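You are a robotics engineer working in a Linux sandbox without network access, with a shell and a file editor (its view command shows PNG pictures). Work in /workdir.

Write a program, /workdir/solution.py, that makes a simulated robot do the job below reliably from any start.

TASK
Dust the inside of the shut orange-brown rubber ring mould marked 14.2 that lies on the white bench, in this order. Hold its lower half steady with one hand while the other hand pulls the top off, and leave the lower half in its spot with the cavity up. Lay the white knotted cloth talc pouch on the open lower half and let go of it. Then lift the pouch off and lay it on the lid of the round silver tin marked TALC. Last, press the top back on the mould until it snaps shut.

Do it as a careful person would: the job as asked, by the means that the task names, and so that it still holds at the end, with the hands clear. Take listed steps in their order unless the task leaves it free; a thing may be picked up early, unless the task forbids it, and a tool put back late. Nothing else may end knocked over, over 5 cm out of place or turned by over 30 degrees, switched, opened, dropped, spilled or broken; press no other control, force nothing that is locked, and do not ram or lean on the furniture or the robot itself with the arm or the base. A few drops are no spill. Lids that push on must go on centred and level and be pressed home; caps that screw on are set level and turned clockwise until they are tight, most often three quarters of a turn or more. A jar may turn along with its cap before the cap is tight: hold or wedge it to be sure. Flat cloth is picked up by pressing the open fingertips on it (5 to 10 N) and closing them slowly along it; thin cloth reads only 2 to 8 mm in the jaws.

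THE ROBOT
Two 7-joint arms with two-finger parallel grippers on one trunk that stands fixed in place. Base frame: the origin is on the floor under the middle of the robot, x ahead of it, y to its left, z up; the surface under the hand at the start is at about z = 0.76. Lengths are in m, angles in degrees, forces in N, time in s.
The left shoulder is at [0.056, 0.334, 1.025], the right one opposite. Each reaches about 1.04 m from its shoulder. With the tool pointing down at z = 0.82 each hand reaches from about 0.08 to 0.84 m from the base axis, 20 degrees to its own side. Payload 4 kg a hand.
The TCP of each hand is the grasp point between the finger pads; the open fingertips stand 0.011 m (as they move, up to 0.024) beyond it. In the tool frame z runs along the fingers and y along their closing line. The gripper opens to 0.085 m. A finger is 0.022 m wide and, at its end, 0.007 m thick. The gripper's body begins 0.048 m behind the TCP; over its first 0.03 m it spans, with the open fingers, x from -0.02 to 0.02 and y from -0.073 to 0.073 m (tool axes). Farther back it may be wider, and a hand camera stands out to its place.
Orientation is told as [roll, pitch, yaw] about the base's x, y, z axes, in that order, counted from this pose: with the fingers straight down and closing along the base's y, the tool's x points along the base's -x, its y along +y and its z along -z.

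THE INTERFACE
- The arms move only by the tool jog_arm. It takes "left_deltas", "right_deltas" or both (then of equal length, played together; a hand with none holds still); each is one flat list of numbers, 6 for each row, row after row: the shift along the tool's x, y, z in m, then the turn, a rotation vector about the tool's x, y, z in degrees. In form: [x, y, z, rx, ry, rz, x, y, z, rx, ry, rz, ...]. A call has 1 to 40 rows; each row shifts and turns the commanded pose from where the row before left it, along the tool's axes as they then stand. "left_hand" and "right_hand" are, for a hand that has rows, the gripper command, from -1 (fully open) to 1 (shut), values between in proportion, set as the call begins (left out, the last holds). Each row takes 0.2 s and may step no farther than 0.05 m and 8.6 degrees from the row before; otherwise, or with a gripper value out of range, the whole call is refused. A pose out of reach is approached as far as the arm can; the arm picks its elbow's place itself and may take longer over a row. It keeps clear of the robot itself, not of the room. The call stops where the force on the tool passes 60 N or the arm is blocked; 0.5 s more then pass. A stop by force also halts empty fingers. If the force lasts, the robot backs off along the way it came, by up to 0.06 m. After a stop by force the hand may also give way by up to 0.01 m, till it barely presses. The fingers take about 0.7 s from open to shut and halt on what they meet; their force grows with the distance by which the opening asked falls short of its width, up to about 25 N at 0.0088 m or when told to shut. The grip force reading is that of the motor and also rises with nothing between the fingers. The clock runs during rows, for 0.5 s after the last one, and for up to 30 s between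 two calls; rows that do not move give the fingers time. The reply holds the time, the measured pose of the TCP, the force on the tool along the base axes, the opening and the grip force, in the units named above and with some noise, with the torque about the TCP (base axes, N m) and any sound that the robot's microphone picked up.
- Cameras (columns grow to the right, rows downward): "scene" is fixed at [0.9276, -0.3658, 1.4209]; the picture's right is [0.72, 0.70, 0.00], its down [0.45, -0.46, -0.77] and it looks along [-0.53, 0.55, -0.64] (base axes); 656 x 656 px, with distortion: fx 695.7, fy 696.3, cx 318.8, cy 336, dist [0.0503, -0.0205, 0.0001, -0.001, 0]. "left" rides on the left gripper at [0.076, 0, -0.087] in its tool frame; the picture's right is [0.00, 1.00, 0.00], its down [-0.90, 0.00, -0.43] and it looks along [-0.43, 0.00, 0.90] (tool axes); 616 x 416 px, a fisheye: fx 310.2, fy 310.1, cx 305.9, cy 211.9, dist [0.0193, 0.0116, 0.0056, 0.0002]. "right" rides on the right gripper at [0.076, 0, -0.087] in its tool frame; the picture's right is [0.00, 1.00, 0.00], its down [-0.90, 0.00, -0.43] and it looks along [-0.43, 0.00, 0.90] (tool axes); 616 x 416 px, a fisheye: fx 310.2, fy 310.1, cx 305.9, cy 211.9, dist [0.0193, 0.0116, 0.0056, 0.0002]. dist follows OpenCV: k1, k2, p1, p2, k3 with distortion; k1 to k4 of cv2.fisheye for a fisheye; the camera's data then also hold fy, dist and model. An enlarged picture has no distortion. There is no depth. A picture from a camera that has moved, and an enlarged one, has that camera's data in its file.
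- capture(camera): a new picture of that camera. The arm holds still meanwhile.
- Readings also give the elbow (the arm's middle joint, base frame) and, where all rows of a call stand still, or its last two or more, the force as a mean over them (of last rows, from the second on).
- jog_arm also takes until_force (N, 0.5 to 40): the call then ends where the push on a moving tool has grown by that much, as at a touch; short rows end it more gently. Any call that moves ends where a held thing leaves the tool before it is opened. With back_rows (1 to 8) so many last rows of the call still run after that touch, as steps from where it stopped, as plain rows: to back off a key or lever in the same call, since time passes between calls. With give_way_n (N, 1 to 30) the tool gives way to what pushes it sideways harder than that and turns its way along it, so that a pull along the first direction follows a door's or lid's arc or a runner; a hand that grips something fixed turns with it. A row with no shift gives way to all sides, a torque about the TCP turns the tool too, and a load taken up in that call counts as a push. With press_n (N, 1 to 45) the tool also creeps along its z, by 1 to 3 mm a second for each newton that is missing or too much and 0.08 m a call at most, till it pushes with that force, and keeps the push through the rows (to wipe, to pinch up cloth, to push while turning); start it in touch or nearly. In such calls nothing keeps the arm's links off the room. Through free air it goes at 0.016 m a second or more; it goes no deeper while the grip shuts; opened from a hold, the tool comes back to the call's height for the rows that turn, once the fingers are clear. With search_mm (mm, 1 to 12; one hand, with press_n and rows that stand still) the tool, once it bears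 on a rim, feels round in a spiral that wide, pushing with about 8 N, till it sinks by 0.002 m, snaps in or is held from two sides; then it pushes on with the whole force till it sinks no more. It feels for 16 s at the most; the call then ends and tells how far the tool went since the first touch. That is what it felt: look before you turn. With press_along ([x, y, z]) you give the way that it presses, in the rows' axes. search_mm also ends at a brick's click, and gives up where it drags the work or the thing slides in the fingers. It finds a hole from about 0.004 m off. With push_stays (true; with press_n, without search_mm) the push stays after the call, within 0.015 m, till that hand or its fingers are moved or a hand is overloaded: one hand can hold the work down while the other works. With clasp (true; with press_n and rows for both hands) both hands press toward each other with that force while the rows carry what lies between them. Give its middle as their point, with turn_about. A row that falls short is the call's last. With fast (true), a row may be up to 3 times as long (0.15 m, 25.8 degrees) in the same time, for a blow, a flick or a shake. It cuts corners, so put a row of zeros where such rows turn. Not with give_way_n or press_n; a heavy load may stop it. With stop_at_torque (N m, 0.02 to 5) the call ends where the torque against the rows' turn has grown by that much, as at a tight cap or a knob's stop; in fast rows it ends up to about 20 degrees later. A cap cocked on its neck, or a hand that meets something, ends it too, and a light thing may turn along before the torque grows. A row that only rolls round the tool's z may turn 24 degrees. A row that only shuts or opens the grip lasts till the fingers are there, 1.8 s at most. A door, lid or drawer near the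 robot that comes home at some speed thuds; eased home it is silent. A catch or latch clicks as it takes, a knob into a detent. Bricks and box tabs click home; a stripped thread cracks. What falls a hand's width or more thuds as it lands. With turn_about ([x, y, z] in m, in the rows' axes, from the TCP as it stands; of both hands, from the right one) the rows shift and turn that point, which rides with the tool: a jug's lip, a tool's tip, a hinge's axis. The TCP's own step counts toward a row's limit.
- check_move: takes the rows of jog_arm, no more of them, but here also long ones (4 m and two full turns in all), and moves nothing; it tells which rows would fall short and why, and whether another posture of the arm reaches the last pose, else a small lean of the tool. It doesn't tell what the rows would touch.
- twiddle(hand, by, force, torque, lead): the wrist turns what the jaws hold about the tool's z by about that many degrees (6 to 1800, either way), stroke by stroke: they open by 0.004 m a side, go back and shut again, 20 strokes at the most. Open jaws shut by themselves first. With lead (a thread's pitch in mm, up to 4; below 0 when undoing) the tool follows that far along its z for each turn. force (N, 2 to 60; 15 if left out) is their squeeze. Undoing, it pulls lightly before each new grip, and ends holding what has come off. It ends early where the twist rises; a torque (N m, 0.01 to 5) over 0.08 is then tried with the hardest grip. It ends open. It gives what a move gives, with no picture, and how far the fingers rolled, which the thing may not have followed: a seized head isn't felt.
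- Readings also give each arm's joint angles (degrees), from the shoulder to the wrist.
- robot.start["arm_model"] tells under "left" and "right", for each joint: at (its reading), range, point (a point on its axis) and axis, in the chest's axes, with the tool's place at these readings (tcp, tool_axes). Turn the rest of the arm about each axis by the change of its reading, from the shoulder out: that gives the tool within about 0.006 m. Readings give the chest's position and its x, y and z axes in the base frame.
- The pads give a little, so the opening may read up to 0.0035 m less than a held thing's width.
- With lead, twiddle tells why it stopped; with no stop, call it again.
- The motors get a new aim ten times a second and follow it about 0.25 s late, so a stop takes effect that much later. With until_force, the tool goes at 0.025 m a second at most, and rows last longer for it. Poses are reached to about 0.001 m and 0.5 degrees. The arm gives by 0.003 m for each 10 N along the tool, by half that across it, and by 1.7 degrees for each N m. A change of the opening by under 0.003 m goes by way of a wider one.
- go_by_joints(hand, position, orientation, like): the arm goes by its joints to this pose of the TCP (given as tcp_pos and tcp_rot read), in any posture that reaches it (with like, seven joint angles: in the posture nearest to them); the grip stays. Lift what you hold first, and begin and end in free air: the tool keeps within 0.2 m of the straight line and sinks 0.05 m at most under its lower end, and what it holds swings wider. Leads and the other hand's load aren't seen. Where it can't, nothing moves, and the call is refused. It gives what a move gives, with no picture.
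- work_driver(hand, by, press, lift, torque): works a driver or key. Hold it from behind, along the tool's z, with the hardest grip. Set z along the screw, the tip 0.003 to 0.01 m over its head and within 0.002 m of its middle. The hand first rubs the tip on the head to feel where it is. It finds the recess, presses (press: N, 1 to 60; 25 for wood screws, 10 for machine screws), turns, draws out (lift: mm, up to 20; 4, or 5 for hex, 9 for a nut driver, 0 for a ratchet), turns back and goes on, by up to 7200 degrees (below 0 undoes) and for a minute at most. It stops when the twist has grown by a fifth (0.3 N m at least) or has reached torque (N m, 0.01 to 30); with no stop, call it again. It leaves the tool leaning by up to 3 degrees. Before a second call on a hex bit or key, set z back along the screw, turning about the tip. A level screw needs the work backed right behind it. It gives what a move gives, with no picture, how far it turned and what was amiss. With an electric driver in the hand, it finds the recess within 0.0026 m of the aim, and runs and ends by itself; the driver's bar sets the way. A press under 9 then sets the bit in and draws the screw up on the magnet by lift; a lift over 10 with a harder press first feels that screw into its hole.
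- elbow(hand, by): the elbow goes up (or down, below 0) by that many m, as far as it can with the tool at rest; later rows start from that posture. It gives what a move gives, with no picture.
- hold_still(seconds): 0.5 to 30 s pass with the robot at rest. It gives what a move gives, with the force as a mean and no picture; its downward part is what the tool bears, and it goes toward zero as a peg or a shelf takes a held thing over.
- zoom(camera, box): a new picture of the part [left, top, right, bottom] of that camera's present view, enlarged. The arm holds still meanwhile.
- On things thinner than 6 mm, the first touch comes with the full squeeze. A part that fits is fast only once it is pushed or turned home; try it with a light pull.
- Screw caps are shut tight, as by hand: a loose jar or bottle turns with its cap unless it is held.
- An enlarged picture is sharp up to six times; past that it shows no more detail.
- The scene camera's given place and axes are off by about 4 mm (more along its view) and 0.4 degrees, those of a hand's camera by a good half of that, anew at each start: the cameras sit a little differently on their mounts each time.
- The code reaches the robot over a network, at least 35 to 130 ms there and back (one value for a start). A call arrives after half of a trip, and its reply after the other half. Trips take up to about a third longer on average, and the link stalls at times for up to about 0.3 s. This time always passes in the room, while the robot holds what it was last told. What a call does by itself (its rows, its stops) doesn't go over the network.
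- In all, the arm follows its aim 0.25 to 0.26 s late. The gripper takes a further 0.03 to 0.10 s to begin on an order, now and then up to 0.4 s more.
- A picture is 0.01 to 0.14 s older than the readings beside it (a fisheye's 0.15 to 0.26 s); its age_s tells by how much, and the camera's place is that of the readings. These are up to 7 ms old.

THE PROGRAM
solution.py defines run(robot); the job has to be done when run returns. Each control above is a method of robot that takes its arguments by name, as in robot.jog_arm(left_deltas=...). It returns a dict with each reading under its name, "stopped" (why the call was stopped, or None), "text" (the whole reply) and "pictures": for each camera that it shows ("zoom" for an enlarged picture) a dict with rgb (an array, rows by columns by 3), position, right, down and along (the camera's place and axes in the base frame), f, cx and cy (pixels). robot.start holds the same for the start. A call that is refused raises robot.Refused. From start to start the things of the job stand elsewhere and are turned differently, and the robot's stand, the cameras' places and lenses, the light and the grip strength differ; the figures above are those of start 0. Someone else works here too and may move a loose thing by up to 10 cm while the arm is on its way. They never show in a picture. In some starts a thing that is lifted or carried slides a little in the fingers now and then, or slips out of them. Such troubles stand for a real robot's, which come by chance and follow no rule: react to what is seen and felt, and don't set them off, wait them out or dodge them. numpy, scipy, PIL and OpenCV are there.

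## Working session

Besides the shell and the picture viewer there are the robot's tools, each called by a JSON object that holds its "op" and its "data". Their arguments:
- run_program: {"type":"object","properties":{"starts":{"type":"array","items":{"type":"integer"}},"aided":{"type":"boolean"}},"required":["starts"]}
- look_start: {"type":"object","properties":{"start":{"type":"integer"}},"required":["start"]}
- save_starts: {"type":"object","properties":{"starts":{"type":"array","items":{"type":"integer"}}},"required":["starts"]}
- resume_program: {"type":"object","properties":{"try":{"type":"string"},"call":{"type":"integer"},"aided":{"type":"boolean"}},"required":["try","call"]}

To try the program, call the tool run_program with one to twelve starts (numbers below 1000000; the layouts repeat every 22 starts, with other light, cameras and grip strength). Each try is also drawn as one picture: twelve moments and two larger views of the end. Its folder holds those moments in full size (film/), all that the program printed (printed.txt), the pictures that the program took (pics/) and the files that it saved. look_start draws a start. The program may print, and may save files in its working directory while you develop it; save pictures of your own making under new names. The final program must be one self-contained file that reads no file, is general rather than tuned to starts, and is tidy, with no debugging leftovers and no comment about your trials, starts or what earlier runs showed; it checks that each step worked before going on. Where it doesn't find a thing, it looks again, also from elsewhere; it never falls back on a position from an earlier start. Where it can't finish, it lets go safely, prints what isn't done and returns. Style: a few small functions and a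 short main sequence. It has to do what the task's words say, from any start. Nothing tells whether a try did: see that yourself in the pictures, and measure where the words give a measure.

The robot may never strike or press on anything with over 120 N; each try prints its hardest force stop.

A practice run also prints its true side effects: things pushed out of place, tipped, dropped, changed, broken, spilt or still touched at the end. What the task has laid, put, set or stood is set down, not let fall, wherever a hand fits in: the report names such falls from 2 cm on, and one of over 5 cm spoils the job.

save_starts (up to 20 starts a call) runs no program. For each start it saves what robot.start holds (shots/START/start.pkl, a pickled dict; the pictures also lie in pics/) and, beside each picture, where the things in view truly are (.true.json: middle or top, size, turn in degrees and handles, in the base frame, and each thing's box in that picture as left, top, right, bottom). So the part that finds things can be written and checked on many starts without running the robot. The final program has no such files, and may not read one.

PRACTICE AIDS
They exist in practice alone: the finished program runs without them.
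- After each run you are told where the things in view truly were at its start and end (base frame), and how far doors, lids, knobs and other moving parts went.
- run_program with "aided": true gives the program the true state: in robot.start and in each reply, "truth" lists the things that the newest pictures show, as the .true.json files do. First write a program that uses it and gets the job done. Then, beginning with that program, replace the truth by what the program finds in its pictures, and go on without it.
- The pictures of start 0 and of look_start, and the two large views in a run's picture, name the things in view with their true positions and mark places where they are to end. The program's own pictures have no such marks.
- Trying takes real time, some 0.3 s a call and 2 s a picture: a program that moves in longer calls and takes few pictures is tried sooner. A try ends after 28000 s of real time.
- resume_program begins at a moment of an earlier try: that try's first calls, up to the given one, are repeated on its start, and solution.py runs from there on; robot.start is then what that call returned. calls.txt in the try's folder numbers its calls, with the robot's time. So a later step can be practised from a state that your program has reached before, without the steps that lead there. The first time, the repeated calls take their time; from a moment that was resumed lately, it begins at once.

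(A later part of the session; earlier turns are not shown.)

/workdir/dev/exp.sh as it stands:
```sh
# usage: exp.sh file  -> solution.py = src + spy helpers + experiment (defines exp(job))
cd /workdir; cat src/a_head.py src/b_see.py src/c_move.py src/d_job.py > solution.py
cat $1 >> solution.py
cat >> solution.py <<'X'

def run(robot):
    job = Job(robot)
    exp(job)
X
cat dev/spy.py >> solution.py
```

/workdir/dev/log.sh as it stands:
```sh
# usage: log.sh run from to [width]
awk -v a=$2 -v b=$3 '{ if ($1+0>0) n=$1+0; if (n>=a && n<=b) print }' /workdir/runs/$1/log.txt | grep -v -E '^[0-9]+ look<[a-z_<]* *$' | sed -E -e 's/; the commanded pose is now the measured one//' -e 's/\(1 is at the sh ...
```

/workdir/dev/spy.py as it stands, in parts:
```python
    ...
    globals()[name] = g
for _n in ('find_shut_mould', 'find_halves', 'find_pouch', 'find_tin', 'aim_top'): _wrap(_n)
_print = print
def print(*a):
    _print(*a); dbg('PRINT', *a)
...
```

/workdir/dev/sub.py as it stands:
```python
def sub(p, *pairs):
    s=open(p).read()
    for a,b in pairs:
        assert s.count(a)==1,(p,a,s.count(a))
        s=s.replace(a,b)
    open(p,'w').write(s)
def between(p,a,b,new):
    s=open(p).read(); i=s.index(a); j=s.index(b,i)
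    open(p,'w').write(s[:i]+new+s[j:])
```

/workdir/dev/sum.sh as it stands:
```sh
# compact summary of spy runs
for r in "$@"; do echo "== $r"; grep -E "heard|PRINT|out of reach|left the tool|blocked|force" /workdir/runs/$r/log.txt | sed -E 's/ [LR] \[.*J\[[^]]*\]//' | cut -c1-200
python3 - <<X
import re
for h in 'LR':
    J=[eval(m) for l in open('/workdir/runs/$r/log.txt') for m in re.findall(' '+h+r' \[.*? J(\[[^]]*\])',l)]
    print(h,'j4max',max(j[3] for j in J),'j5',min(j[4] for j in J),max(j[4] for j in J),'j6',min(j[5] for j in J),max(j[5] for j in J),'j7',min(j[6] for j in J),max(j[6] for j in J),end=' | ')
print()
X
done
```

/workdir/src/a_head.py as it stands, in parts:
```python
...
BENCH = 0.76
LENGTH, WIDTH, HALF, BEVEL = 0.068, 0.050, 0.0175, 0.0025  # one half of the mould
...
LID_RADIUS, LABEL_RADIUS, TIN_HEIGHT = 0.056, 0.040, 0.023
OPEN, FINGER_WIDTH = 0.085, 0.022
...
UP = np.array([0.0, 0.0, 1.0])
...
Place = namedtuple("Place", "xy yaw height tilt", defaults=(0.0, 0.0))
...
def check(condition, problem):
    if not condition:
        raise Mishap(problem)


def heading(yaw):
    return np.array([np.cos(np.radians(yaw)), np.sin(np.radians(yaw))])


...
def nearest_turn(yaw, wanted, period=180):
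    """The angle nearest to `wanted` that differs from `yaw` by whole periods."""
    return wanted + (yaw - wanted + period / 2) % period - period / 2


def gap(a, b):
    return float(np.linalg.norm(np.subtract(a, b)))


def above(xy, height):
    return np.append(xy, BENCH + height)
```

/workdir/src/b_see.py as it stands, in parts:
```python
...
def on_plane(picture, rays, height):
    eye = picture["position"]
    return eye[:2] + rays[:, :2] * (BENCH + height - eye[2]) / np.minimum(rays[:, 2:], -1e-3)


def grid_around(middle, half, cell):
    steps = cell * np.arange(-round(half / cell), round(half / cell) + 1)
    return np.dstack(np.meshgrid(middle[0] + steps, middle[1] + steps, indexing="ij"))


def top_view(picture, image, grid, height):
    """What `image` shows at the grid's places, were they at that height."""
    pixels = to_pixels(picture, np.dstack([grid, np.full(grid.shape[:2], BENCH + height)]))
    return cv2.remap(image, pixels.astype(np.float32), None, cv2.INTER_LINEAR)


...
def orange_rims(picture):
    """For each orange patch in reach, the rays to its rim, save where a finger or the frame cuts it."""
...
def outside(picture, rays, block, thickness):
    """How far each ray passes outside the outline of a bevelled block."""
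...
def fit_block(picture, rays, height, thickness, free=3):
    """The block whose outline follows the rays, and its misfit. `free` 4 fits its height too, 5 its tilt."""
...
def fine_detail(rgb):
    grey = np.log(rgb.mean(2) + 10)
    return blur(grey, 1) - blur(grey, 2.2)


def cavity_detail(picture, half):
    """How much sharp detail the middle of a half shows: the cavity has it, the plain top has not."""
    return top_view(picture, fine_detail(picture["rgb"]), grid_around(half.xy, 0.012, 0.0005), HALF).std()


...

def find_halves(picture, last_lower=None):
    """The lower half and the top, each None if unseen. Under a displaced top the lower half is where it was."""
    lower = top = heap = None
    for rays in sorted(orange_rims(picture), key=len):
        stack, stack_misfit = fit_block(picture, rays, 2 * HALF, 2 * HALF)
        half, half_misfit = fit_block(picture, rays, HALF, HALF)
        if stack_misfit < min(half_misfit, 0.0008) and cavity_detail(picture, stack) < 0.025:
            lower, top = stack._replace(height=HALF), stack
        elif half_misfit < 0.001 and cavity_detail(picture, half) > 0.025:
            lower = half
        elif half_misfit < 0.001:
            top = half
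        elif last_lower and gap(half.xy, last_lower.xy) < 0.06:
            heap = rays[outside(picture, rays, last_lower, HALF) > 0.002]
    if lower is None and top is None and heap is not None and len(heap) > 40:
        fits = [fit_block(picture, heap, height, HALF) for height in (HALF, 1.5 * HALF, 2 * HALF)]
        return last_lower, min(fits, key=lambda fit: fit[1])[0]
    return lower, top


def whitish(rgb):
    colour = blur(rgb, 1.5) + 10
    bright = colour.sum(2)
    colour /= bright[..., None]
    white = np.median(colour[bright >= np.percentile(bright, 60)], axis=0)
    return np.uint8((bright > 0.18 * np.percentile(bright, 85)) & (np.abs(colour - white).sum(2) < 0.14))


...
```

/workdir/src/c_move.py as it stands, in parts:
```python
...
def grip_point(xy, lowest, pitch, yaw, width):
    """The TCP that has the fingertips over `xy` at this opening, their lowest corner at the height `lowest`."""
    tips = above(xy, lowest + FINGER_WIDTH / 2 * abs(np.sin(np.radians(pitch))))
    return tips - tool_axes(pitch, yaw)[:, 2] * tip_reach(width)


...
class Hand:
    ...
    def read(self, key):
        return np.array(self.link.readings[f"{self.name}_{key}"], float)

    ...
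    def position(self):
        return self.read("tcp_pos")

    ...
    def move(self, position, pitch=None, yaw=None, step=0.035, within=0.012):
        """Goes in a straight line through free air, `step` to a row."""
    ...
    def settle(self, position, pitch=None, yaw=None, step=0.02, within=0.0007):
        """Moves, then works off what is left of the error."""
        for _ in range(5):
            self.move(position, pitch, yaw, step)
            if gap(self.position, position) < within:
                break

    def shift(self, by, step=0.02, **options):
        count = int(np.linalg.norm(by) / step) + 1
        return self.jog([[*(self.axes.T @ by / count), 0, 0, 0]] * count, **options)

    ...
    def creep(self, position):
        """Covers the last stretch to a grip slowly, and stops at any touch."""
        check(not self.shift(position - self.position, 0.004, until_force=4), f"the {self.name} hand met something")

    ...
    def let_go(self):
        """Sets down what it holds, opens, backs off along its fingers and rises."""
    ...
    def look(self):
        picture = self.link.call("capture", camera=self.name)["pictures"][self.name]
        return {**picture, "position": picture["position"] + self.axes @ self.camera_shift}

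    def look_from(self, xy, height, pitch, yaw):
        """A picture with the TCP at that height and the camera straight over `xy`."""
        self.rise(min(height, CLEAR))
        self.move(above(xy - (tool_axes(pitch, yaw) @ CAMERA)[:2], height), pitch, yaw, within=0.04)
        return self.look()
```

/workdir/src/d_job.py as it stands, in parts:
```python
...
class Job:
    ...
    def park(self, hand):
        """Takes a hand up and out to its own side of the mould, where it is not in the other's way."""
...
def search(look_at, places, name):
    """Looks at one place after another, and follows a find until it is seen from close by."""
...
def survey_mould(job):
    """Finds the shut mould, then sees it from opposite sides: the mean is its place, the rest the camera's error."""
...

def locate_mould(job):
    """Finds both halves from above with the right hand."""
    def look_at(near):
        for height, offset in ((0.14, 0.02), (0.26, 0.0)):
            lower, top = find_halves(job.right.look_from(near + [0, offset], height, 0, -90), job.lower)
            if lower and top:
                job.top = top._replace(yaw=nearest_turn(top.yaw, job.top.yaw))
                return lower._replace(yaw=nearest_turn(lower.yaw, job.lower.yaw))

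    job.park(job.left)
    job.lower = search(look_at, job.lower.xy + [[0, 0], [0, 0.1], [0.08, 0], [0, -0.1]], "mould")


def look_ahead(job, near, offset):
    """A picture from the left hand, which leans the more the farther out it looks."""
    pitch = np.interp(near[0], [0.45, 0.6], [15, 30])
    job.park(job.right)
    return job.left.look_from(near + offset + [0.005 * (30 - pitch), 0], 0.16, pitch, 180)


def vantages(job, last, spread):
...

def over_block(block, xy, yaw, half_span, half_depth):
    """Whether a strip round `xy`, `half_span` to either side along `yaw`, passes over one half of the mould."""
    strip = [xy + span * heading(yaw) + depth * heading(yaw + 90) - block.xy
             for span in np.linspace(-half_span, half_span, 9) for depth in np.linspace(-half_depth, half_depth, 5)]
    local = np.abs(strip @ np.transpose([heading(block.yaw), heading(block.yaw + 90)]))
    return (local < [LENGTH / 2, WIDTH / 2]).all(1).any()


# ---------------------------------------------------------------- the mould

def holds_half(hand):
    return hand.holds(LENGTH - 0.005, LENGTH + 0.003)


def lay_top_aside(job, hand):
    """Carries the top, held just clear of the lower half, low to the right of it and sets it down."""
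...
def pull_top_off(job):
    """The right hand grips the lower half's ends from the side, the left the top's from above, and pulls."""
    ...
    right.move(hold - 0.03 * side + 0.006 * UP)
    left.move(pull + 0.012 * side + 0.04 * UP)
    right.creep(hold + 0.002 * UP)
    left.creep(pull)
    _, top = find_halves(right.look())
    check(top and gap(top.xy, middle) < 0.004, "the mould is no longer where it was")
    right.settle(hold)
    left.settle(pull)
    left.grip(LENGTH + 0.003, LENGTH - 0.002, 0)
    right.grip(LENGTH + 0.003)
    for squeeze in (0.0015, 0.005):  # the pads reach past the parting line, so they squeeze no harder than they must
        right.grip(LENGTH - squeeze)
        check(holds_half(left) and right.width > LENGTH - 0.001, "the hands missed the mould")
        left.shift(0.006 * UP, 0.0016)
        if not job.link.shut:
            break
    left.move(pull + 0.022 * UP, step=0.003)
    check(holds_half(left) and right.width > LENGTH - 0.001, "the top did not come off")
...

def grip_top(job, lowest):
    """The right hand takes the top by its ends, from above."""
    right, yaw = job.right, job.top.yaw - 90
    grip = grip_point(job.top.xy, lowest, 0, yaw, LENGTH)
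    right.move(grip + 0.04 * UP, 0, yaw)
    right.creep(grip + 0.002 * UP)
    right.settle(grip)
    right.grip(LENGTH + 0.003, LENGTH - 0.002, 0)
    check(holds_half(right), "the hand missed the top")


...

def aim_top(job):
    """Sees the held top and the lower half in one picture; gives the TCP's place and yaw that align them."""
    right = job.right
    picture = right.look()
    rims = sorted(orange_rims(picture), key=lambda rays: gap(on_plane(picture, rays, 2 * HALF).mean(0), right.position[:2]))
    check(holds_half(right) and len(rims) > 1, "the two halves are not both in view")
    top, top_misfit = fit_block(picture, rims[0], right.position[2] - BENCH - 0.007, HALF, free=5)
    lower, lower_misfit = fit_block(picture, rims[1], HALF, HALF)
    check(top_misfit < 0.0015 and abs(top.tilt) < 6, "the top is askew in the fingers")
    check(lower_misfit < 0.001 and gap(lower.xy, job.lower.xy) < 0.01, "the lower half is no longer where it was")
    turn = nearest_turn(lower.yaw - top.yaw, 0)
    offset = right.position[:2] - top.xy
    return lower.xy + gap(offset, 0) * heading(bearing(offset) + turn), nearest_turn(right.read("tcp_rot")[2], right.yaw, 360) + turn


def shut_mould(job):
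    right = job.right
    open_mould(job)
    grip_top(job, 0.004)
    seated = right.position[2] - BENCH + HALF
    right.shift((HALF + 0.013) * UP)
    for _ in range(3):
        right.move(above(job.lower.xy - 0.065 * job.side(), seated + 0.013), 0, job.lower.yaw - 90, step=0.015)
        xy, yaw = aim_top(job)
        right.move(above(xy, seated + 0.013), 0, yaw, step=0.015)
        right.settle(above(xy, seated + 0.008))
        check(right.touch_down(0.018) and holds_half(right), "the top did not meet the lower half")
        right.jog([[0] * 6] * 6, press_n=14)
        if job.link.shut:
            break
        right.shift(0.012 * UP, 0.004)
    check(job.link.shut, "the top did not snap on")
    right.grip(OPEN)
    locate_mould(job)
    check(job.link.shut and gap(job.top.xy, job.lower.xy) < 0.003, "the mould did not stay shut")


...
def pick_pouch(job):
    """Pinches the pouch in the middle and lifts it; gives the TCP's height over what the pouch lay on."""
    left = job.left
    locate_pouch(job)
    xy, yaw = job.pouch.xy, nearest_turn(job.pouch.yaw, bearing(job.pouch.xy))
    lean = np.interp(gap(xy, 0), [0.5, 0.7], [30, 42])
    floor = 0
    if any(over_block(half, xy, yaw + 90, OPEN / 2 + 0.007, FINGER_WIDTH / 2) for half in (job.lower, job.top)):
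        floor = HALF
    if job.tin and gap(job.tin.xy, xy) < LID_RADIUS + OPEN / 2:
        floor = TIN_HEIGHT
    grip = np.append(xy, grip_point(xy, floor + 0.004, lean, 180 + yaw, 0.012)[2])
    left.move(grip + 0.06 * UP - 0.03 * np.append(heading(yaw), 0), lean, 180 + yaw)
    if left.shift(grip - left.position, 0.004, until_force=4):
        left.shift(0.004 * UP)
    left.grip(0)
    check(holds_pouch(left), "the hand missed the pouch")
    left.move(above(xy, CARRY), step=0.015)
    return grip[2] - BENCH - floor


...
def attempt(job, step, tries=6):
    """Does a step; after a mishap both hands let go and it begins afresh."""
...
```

```bash
cd /workdir; bash dev/sum.sh 021_start{19,104,210,430,545} | grep -E "==|pop|j4max"| cut -c1-120; bash dev/log.sh 021_start321 100 150 400 | sed -E -e 's/ J\[[^]]*\]//' | cut -c1-220
```

```text
== 021_start19
29 shift<pull_top_off<open_mould t44.4 ['heard: pop']  top=[0.521, -0.151, 0.792, -90.0, 0]
L j4max 125 j5 -45 27 j6 24 87 j7 -122 -35 | R j4max 100 j5 12 57 j6 43 81 j7 -33 127 | 
== 021_start104
23 shift<pull_top_off<open_mould t40.1 ['heard: pop']  top=[0.57, -0.101, 0.791, -90.0, 0]
L j4max 124 j5 -30 27 j6 12 70 j7 -121 -28 | R j4max 89 j5 7 51 j6 41 78 j7 -31 133 | 
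== 021_start210
26 shift<pull_top_off<open_mould t42.6 ['heard: pop']  top=[0.52, -0.15, 0.792, -90.0, 0]
L j4max 128 j5 -44 28 j6 24 69 j7 -122 -24 | R j4max 101 j5 9 56 j6 42 79 j7 -31 128 | 
== 021_start430
23 shift<pull_top_off<open_mould t38.6 ['heard: pop']  top=[0.521, -0.15, 0.791, -90.0, 0]
L j4max 127 j5 -35 30 j6 26 70 j7 -124 -31 | R j4max 101 j5 -3 46 j6 40 73 j7 -20 137 | 
== 021_start545
23 shift<pull_top_off<open_mould t40.3 ['heard: pop']  top=[0.52, -0.05, 0.792, -90.0, 0]
L j4max 132 j5 -32 30 j6 14 99 j7 -121 -34 | R j4max 102 j5 -7 43 j6 27 71 j7 -27 134 | 
100 move<grip_top t166.6 R [0.5226, -0.2099, 0.8206] [-0.1, 0.2, -90.0] F[0.4, 0.3, -0.1] w0.0847 g0.0  
101 shift<creep t169.4 R [0.5183, -0.2089, 0.7832] [-0.1, 0.2, -90.0] F[0.5, -0.2, -0.6] w0.0847 g0.1  
102 move<settle t170.4 R [0.5211, -0.211, 0.7811] [-0.1, 0.2, -90.0] F[-0.7, -0.4, 0.8] w0.0847 g0.2  
103 move<settle t171.4 R [0.522, -0.2096, 0.7825] [0.1, -0.3, -90.0] F[-0.2, 0.6, -0.6] w0.0847 g0.1  
104 move<settle t172.4 R [0.5214, -0.2108, 0.7813] [0.0, 0.1, -89.6] F[0.0, 0.0, 0.0] w0.0847 g0.1  
105 move<settle t173.4 R [0.5207, -0.2098, 0.7813] [0.0, 0.0, -90.1] F[0.0, -0.5, -0.1] w0.0847 g0.0  
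106 grip<grip_top t174.5 R [0.5208, -0.2098, 0.7813] [0.0, 0.0, -90.1] F[-0.6, -0.1, 0.0] w0.0709 g0.0  
107 grip<grip_top t175.5 R [0.5208, -0.2098, 0.7813] [0.0, 0.0, -90.1] F[0.0, 0.3, -0.3] w0.068 g5.0  
108 grip<grip_top t176.5 R [0.5208, -0.2098, 0.7814] [0.0, 0.0, -90.1] F[0.3, -0.1, 0.8] w0.068 g26.0  
109 shift<shut_mould t177.5 R [0.5217, -0.2099, 0.8105] [0.0, 0.0, -90.1] F[0.1, -0.4, -0.7] w0.068 g26.3   top=[0.522, -0.209, 0.798, -90.0, 0]
110 move<shut_mould t179.1 R [0.5184, -0.1652, 0.8113] [-0.1, 0.1, -89.6] F[0.8, 0.2, -0.6] w0.068 g26.2   top=[0.518, -0.165, 0.799, -89.0, 0]
   > aim_top [ 0.51965945 -0.09979226] -90.08387386553986
112 move<shut_mould t182.6 R [0.5189, -0.0962, 0.8209] [0.8, -0.1, -90.0] F[-7.6, -2.8, 18.9] w0.0174 g5.8   low=[0.53, -0.095, 0.77, -88.0, 0] top=[0.543, -0.107, 0.787, -91.0, 3]
113 move<settle t183.4 R [0.5166, -0.0949, 0.822] [-0.3, -0.1, -89.7] F[-0.5, -0.6, 2.7] w0.0002 g20.3 ['stopped in row 1 (right hand): the held thing left the tool'] 
PRINT shut_mould: the right hand was stopped in row 1 (right hand): the held thing left the tool
114 grip<let_go t185.0 R [0.5172, -0.0953, 0.8215] [-0.3, 0.0, -89.7] F[0.9, -0.7, 0.1] w0.0851 g0.0  
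115 shift<let_go t186.2 R [0.5168, -0.094, 0.8658] [-0.2, 0.0, -89.7] F[0.1, 0.1, 0.6] w0.0851 g0.1  
116 move<rise t187.2 R [0.5167, -0.094, 0.8893] [-0.3, 0.0, -89.7] F[0.4, 0.1, -0.1] w0.0851 g0.1  
117 move<locate_mould t188.4 R [0.5193, -0.1563, 0.8993] [0.2, 0.0, -90.1] F[0.0, -0.8, -0.5] w0.0851 g0.1  
   > find_halves (0.5203 -0.0997 yaw 0.4 h 0.0175 t 0.0) (0.5436 -0.1039 yaw -4.8 h 0.0350 t 0.0)
119 move<grip_top t190.8 R [0.5446, -0.103, 0.8401] [-0.2, -0.1, -94.7] F[-0.8, -0.5, 0.3] w0.0851 g0.2  
120 shift<creep t193.5 R [0.5439, -0.1061, 0.7999] [-0.2, -0.1, -94.7] F[-0.4, 0.4, -0.3] w0.0851 g0.1  
121 move<settle t194.5 R [0.5436, -0.1034, 0.7989] [-0.1, 0.0, -94.7] F[0.3, 0.1, -0.8] w0.0851 g0.0  
122 grip<grip_top t195.5 R [0.5435, -0.1034, 0.7989] [0.3, 0.2, -94.7] F[-0.1, -1.5, -0.4] w0.0713 g0.0  
123 grip<grip_top t196.7 R [0.5436, -0.1035, 0.7992] [0.3, 0.2, -94.7] F[-0.1, -0.1, 1.4] w0.0703 g8.9  
124 grip<grip_top t197.7 R [0.5436, -0.1035, 0.7993] [0.3, 0.2, -94.7] F[-0.1, -0.7, 1.6] w0.0702 g26.2  
125 shift<open_mould t199.5 R [0.5431, -0.1039, 0.8149] [0.2, 0.2, -94.8] F[-1.0, -0.7, -0.4] w0.0702 g26.6   top=[0.543, -0.107, 0.803, -91.0, 4]
126 move<lay_top_aside t201.8 R [0.5221, -0.1627, 0.8154] [0.1, 0.0, -94.7] F[0.4, -0.2, -0.7] w0.0001 g22.6 ['stopped in row 6 (right hand): the held thing left the tool']  top=[0.527, -0.141, 0.778, -91.0, 23]
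PRINT shut_mould: the right hand was stopped in row 6 (right hand): the held thing left the tool
127 grip<let_go t203.4 R [0.5228, -0.1623, 0.8154] [0.1, 0.0, -94.7] F[-0.5, -0.2, 0.0] w0.0855 g0.0  
128 shift<let_go t204.6 R [0.5236, -0.1619, 0.86] [0.1, 0.1, -94.7] F[0.2, -0.4, -0.5] w0.0855 g0.0  
129 move<rise t205.7 R [0.5222, -0.162, 0.8904] [0.2, 0.1, -94.7] F[-0.5, -0.1, 0.1] w0.0855 g0.0  
130 move<locate_mould t206.7 R [0.5213, -0.1572, 0.9004] [0.0, -0.1, -90.0] F[0.5, 0.1, 0.5] w0.0855 g0.1  
   > find_halves (0.5203 -0.0997 yaw 0.4 h 0.0175 t 0.0) (0.5349 -0.1125 yaw -93.0 h 0.0350 t 0.0)
132 move<grip_top t210.9 R [0.5353, -0.1113, 0.8384] [-0.1, -0.5, 176.9] F[-0.2, -0.9, 0.4] w0.0855 g0.2  
133 shift<creep t213.5 R [0.5336, -0.1125, 0.7996] [-0.1, -0.5, 177.0] F[0.1, -0.4, -0.9] w0.0855 g0.1  
134 move<settle t214.5 R [0.5348, -0.1122, 0.799] [0.2, 0.2, 177.0] F[-0.4, 0.5, -0.3] w0.0855 g0.0  
135 grip<grip_top t215.5 R [0.5347, -0.1125, 0.7993] [0.2, 0.2, 177.0] F[-0.6, -1.7, 0.0] w0.0715 g0.5  
136 grip<grip_top t216.6 R [0.5347, -0.1134, 0.8005] [0.5, 0.1, 176.9] F[-0.2, -1.7, 2.2] w0.0671 g1.6  
137 grip<grip_top t217.8 R [0.5376, -0.1125, 0.8101] [0.6, 0.7, 177.3] F[-0.2, -3.9, 19.3] w0.0228 g28.0   low=[0.535, -0.078, 0.77, -91.0, 0] top=[0.531, -0.124, 0.778, -93.0, 23]
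PRINT shut_mould: the hand missed the top
138 shift<touch_down t219.0 R [0.5367, -0.1122, 0.8081] [0.7, 0.4, 177.3] F[0.6, 0.4, -2.0] w0.0 g19.7 ['TOUCH']  top=[0.529, -0.13, 0.769, -87.0, 0]
139 grip<let_go t220.8 R [0.5377, -0.1124, 0.8102] [0.6, 0.6, 177.3] F[0.2, 0.4, 0.7] w0.085 g0.1  
140 shift<let_go t222.0 R [0.5378, -0.1108, 0.8554] [0.5, 0.7, 177.3] F[0.2, 0.3, 0.0] w0.085 g0.0  
141 move<rise t223.1 R [0.5371, -0.1093, 0.8884] [0.0, -0.1, 176.8] F[0.9, 0.1, -0.2] w0.085 g0.2  
142 move<locate_mould t226.3 R [0.5212, -0.1577, 0.9022] [0.3, 0.0, -89.8] F[-0.3, 0.0, 0.6] w0.085 g0.1  
   > find_halves (0.5203 -0.0997 yaw 0.4 h 0.0175 t 0.0) (0.5360 -0.0989 yaw -95.1 h 0.0350 t 0.0)
144 move<grip_top t230.5 R [0.5344, -0.0996, 0.8377] [-0.1, 0.0, 174.9] F[-0.5, 0.5, -0.4] w0.085 g0.1  
145 shift<creep t233.1 R [0.5364, -0.0981, 0.8006] [-0.1, 0.0, 174.9] F[-0.1, 0.2, -0.8] w0.085 g0.1  
146 move<settle t234.2 R [0.5359, -0.0995, 0.7985] [-0.1, 0.0, 174.9] F[-0.8, 0.8, -0.5] w0.085 g0.1  
147 grip<grip_top t235.2 R [0.5359, -0.0991, 0.7989] [0.0, -0.2, 174.9] F[0.3, 0.2, 0.0] w0.0714 g0.0  
148 grip<grip_top t236.2 R [0.5358, -0.0991, 0.7988] [0.0, -0.2, 174.9] F[-0.3, 0.3, 0.2] w0.0666 g0.1  
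149 grip<grip_top t237.6 R [0.5361, -0.098, 0.8012] [0.0, 0.0, 174.8] F[0.8, 1.3, 5.3] w0.0 g18.1  
PRINT shut_mould: the hand missed the top
150 grip<let_go t239.6 R [0.5358, -0.0985, 0.8011] [0.1, 0.0, 174.8] F[0.0, -0.1, -0.3] w0.0851 g0.1  
```

View /workdir/runs/021_start321/film.png

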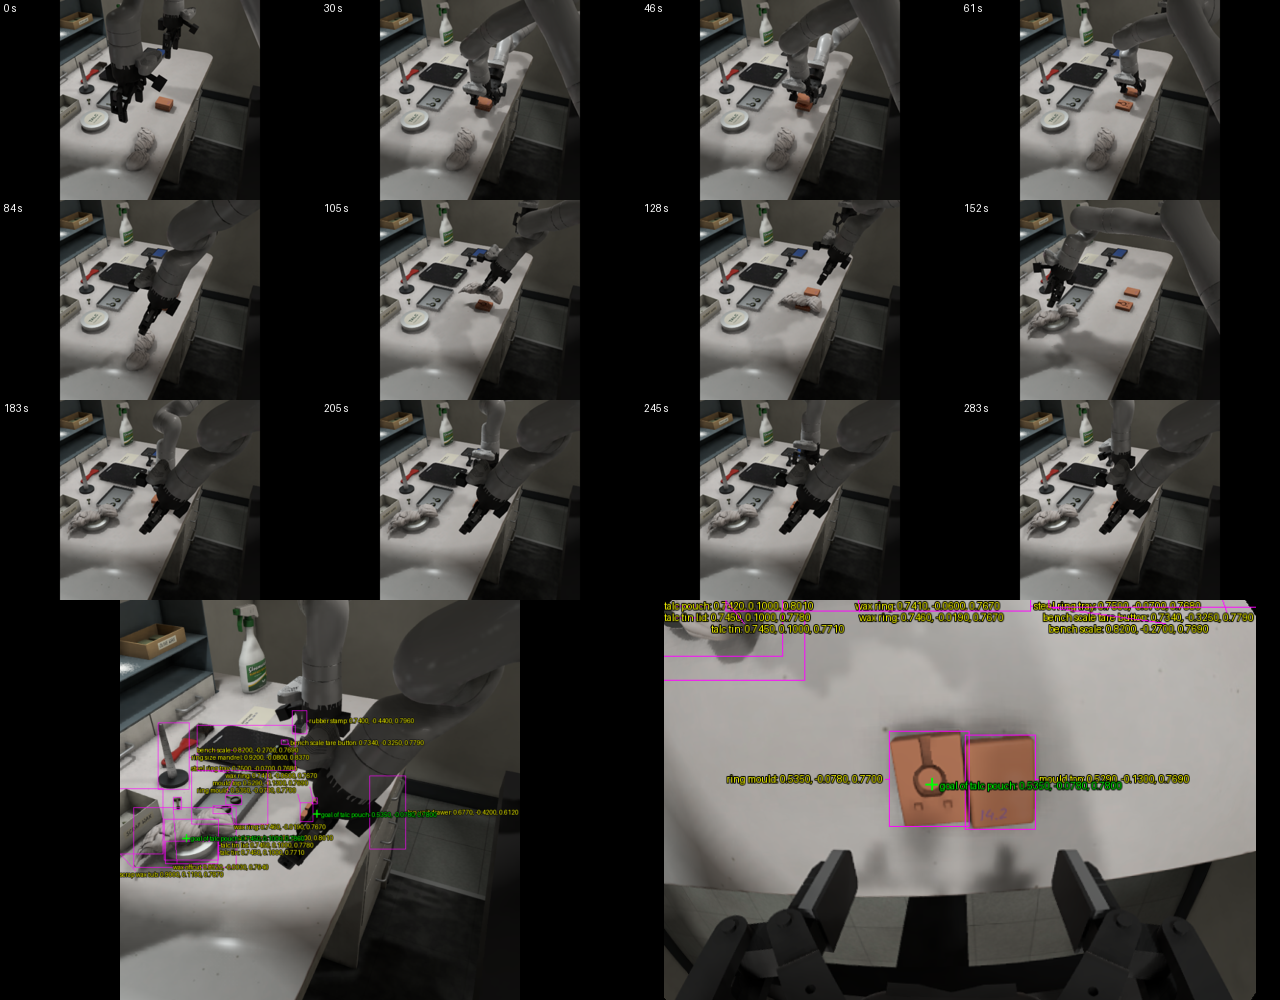

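```bash
cd /workdir; python3 - <<'E'
exec(open('dev/sub.py').read())
between('src/b_see.py','def find_halves','def whitish','''def find_halves(picture):
    """The lower half and the top where they are shut or lie apart, each None if it is not seen so."""
    lower = top = None
    for rays in sorted(orange_rims(picture), key=len):
        stack, stack_misfit = fit_block(picture, rays, 2 * HALF, 2 * HALF)
        half, half_misfit = fit_block(picture, rays, HALF, HALF)
        if stack_misfit < min(half_misfit, 0.0007) and not shows_cavity(picture, stack):
            lower, top = stack._replace(height=HALF), stack
        elif half_misfit < 0.001 and shows_cavity(picture, half):
            lower = half
        elif half_misfit < 0.001:
            top = half
    return lower, top


def find_heap(pictures, last_lower):
    """The lower half and the top where they touch, from their joint outline in several pictures; else two Nones."""
    views = [(picture, rays[::3]) for picture in pictures for rays in orange_rims(picture)]
    if len(views) < len(pictures):
        return None, None

    def halves(values):
        return (Place(last_lower.xy + values[0:2] / 1000, last_lower.yaw + values[2], HALF),
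                Place(last_lower.xy + values[3:5] / 1000, last_lower.yaw + values[5], values[6] / 1000, values[7]))

    def misses(values):
        return 1000 * np.hstack([np.min([outside(*view, half, HALF) for half in halves(values)], 0) for view in views])

    rim = np.vstack([on_plane(*view, HALF) for view in views])
    away = 1000 * (rim.min(0) + rim.max(0) - 2 * last_lower.xy)
    poses = [(1000 * HALF, 0), (1500 * HALF, 25), (1500 * HALF, -25), (2000 * HALF, 0)]
    best = min((least_squares(misses, [0, 0, 0, *away, 0, *pose], loss="soft_l1", f_scale=0.4, max_nfev=30)
                for pose in poses), key=lambda fit: fit.cost)
    return halves(best.x) if np.abs(best.fun).mean() < 1.2 else (None, None)


''')
sub('src/b_see.py',('''def cavity_detail(picture, half):
    """How much sharp detail the middle of a half shows: the cavity has it, the plain top has not."""
    return top_view(picture, fine_detail(picture["rgb"]), grid_around(half.xy, 0.012, 0.0005), HALF).std()''',
'''def shows_cavity(picture, half):
    """Whether the middle of a half shows sharp detail: the cavity has it, the plain top has not."""
    return top_view(picture, fine_detail(picture["rgb"]), grid_around(half.xy, 0.012, 0.0005), HALF).std() > 0.025'''))
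between('src/d_job.py','def locate_mould','def look_ahead','''def locate_mould(job):
    """Finds both halves from above with the right hand."""
    def view(xy, height=0.14):
        return job.right.look_from(xy, height, 0, -90)

    def look_at(near):
        lower, top = find_halves(view(near + [0, 0.02]))
        if not lower and not top:
            lower, top = find_heap([view(near + eye) for eye in ([-0.09, 0], [0, 0.09], [0.09, 0])], job.lower)
        if not lower or not top:
            lower, top = find_halves(view(near, 0.26))
        if lower and top:
            job.top = top._replace(yaw=nearest_turn(top.yaw, job.top.yaw))
            return lower._replace(yaw=nearest_turn(lower.yaw, job.lower.yaw))

    job.park(job.left)
    job.lower = search(look_at, job.lower.xy + [[0, 0], [0, 0.1], [0.08, 0], [0, -0.1]], "mould")


''')
between('src/d_job.py','def over_block','# ---------------------------------------------------------------- the mould','''def patch(xy, yaw, length, width):
    """Points that fill a rectangle round `xy`."""
    steps = np.array(list(np.ndindex(13, 5))) / [12, 4] - 0.5
    return xy + steps * [length, width] @ [heading(yaw), heading(yaw + 90)]


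def finger_sweep(xy, yaw):
    """The ground that the fingers pass over as they shut along `yaw`."""
    return patch(xy, yaw, OPEN + 0.018, FINGER_WIDTH + 0.006)


def reach_over(points, half):
    local = (points - half.xy) @ np.transpose([heading(half.yaw), heading(half.yaw + 90)])
    return (np.abs(local) < [LENGTH / 2, WIDTH / 2]).all(1).any()


''')
between('src/d_job.py','def grip_top','def aim_top','''def grip_top(job):
    """The right hand takes the top by its ends from above, beside the lower half if it can, else over it."""
    right, top = job.right, job.top
    spots = [top.xy + shift * heading(top.yaw + 90) for shift in (0, 0.005, -0.005, 0.01, -0.01)]
    free = [xy for xy in spots if not reach_over(finger_sweep(xy, top.yaw), job.lower)]
    grip = grip_point(free[0] if free else top.xy, 0.004 if free else HALF + 0.004, 0, top.yaw - 90, LENGTH)
    right.move(grip + 0.04 * UP, 0, top.yaw - 90)
    right.creep(grip + 0.002 * UP)
    right.settle(grip)
    grip_half(right)
    check(holds_half(right), "the hand missed the top")


def top_in_the_way(job):
    return reach_over(patch(job.top.xy, job.top.yaw, LENGTH + 0.014, WIDTH + 0.014), job.lower)


def open_mould(job):
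    """Gets the top off the lower half, whether it is shut or just rests on it, and onto the bench beside it."""
    if job.lower:
        locate_mould(job)
    else:
        survey_mould(job)
    if not top_in_the_way(job):
        return
    if gap(job.top.xy, job.lower.xy) < 0.003:
        pull_top_off(job)
    else:
        grip_top(job)
        job.right.shift((3 * HALF - job.top.height) * UP, 0.004)
        lay_top_aside(job, job.right)
    locate_mould(job)
    check(not top_in_the_way(job), "the top still rests on the lower half")


''')
sub('src/d_job.py',
('''def holds_half(hand):''','''def grip_half(hand):
    """Shuts gently, and only as far as gives the full force: the fingers would strike a half that slipped out."""
    hand.grip(LENGTH + 0.003, LENGTH - 0.002, LENGTH - 0.009)


def holds_half(hand):'''),
('''    left.grip(LENGTH + 0.003, LENGTH - 0.002, 0)
''','''    grip_half(left)
'''),
('''    grip_top(job, 0.004)
''','''    grip_top(job)
'''),
('''    floor = 0
    if any(over_block(half, xy, yaw + 90, OPEN / 2 + 0.007, FINGER_WIDTH / 2) for half in (job.lower, job.top)):
        floor = HALF
    if job.tin and gap(job.tin.xy, xy) < LID_RADIUS + OPEN / 2:
''','''    sweep = finger_sweep(xy, yaw + 90)
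    floor = HALF if reach_over(sweep, job.lower) or reach_over(sweep, job.top) else 0
    if job.tin and np.linalg.norm(sweep - job.tin.xy, axis=1).min() < LID_RADIUS:
'''))
sub('dev/spy.py',("'find_halves', 'find_pouch'","'find_halves', 'find_heap', 'find_pouch'"))
E
cat > dev/e1.py <<'E'

def truth_place(k):
    t = SPY.T[k]; return np.array(t['centre']), t.get('yaw'), t.get('tilt')

def exp(job):
    L, R = job.left, job.right
    L.yaw = nearest_turn(L.yaw, 180, 360); R.yaw = -90
    R.move(above(R.position[:2], 0.14))
    R.look()
    job.lower = Place(np.array(SPY.T['low']['centre'][:2]), 0, HALF); job.top = Place(np.array(SPY.T['top']['centre'][:2]), 0, HALF)
    job.link.shut = False
    locate_mould(job)
    for off in DROPS:
        try:
            grip_top(job)
            seated = R.position[2] - BENCH + HALF
            R.shift((HALF + 0.013) * UP)
            R.move(above(job.lower.xy + off[:2], seated + 0.013), 0, job.lower.yaw - 90 + off[2], step=0.015)
            R.grip(OPEN); R.let_go()
            locate_mould(job)
            print('DROP', off, 'true', truth_place('low'), truth_place('top'), 'seen', job.lower.xy.round(4), round(job.lower.yaw), job.top.xy.round(4), round(job.top.yaw), round(job.top.height - HALF / 2 + BENCH, 4), round(job.top.tilt))
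        except Mishap as m:
            print('MISHAP', off, m, truth_place('low'), truth_place('top')); R.let_go()
        if not attempt(job, open_mould, 3): return
DROPS = [(0, -0.005, 0), (0.002, -0.014, 4), (0, -0.023, 0), (0, -0.03, -3), (0.004, -0.037, 0), (0, -0.044, 5), (0, -0.052, 0), (0.015, -0.012, -10), (0.003, 0.008, 0)]
E
bash dev/exp.sh dev/e1.py
```

```text
(no output)
```

{"op": "resume_program", "data": {"try": "021_start321", "call": 100, "aided": true}}

```text
start 321: the program ran to its end; ended at 472 s after 258 calls; force stops 0; side effects: none; picture: runs/022_start321/film.png
truly, at the start (base frame, m): ring mould middle [0.52, -0.1, 0.77], turned -90.0 degrees; talc pouch middle [0.504, 0.161, 0.778]; talc tin lid middle [0.745, 0.1, 0.778], turned -90.0 degrees; mould top middle [0.52, -0.1, 0.786], turned -90.0 degrees; power switch middle [0.695, 0.372, 0.964], turned to 90.0 degrees (shut 0.0, open 90.0); emergency stop middle [0.705, 0.363, 1.057], slid to 0.0 (shut 0.0, open 0.007); heat key middle [0.747, 0.409, 0.989], slid to -0.0 (shut 0.0, open 0.002); zero key middle [0.743, 0.413, 0.963], slid to -0.0 (shut 0.0, open 0.002); wax ring middle [0.741, -0.06, 0.767], turned -104.0 degrees; fan key middle [0.767, 0.431, 0.989], slid to -0.0 (shut 0.0, open 0.002); time minus key middle [0.762, 0.435, 0.963], slid to -0.0 (shut 0.0, open 0.002); steel ring tray middle [0.75, -0.07, 0.768], turned -88.0 degrees; bench scale tare button middle [0.734, -0.325, 0.779], slid to -0.0 (shut 0.0, open 0.002); wax ring middle [0.746, -0.019, 0.767], turned -82.0 degrees; talc tin middle [0.745, 0.1, 0.771], turned -90.0 degrees; back key middle [0.786, 0.453, 0.989], slid to -0.0 (shut 0.0, open 0.002)
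truly, at the end (base frame, m): ring mould middle [0.517, -0.1, 0.77], turned -89.0 degrees; talc pouch middle [0.744, 0.1, 0.801]; talc tin lid middle [0.745, 0.1, 0.778], turned -90.0 degrees; mould top middle [0.519, -0.209, 0.769], turned -89.0 degrees; wax ring middle [0.741, -0.06, 0.767], turned -104.0 degrees; steel ring tray middle [0.75, -0.07, 0.768], turned -88.0 degrees; wax ring middle [0.746, -0.019, 0.767], turned -82.0 degrees; power switch middle [0.695, 0.372, 0.964], turned to 90.0 degrees (shut 0.0, open 90.0); bench scale tare button middle [0.734, -0.325, 0.779], slid to -0.0 (shut 0.0, open 0.002); emergency stop middle [0.705, 0.363, 1.057], slid to 0.0 (shut 0.0, open 0.007); bench scale middle [0.82, -0.27, 0.769], turned -90.0 degrees; zero key middle [0.743, 0.413, 0.963], slid to -0.0 (shut 0.0, open 0.002); heat key middle [0.747, 0.409, 0.989], slid to -0.0 (shut 0.0, open 0.002); talc tin middle [0.745, 0.1, 0.771], turned -90.0 degrees; rubber stamp middle [0.74, -0.44, 0.796], turned -84.0 degrees; time minus key middle [0.762, 0.435, 0.963], slid to -0.0 (shut 0.0, open 0.002)
truly, parts that move: power switch turns from 0 (shut) to 90 (open) degrees: 90 at the start, 90 to 90 on the way, 90 at the end; emergency stop slides from 0 (shut) to 7 (open) mm: 0 at the start, 0 to 0 on the way, 0 at the end; heat key slides from 0 (shut) to 2 (open) mm: -0 at the start, -0 to -0 on the way, -0 at the end; zero key slides from 0 (shut) to 2 (open) mm: -0 at the start, -0 to -0 on the way, -0 at the end; fan key slides from 0 (shut) to 2 (open) mm: -0 at the start, -0 to -0 on the way, -0 at the end; time minus key slides from 0 (shut) to 2 (open) mm: -0 at the start, -0 to -0 on the way, -0 at the end; bench scale tare button slides from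 0 (shut) to 2 (open) mm: -0 at the start, -0 to -0 on the way, -0 at the end; back key slides from 0 (shut) to 2 (open) mm: -0 at the start, -0 to -0 on the way, -0 at the end
MISHAP (0, -0.005, 0) the right hand was stopped in row 8 (right hand): the held thing left the tool; the commanded pose is now the measured one (array([ 0.52, -0.1 ,  0.77]), -90.0, 0) (array([ 0.519, -0.175,  0.769]), -90.0, 0)
DROP (0.002, -0.014, 4) true (array([ 0.52, -0.1 ,  0.77]), -90.0, 0) (array([ 0.523, -0.114,  0.788]), -85.0, 3) seen [ 0.5187 -0.1006] 0 [ 0.521  -0.1141] 5 0.788 -3
MISHAP (0, -0.023, 0) the right hand was stopped in row 7 (right hand): the held thing left the tool; the commanded pose is now the measured one (array([ 0.52, -0.1 ,  0.77]), -90.0, 0) (array([ 0.519, -0.172,  0.769]), -87.0, 0)
DROP (0, -0.03, -3) true (array([ 0.52, -0.1 ,  0.77]), -90.0, 0) (array([ 0.517, -0.135,  0.781]), -92.0, 32) seen [ 0.5183 -0.1007] 1 [ 0.5159 -0.1347] -1 0.7818 30
MISHAP (0.004, -0.037, 0) the right hand was stopped in row 3 (right hand): the held thing left the tool; the commanded pose is now the measured one (array([ 0.519, -0.1  ,  0.77 ]), -90.0, 0) (array([ 0.515, -0.204,  0.769]), -90.0, 0)
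MISHAP (0, -0.044, 5) the right hand was stopped in row 3 (right hand): the held thing left the tool; the commanded pose is now the measured one (array([ 0.519, -0.1  ,  0.77 ]), -90.0, 0) (array([ 0.513, -0.205,  0.769]), -90.0, 0)
MISHAP (0, -0.052, 0) the right hand was stopped in row 1 (right hand): the held thing left the tool; the commanded pose is now the measured one (array([ 0.519, -0.1  ,  0.77 ]), -90.0, 0) (array([ 0.509, -0.205,  0.769]), -89.0, 0)
DROP (0.015, -0.012, -10) true (array([ 0.519, -0.1  ,  0.77 ]), -90.0, 0) (array([ 0.532, -0.111,  0.788]), -99.0, 4) seen [ 0.5181 -0.1006] 0 [ 0.5302 -0.1111] -9 0.7868 -5
DROP (0.003, 0.008, 0) true (array([ 0.518, -0.1  ,  0.77 ]), -89.0, 0) (array([ 0.519, -0.091,  0.788]), -90.0, 3) seen [ 0.5165 -0.0997] 1 [ 0.5175 -0.0919] 1 0.7881 0
```

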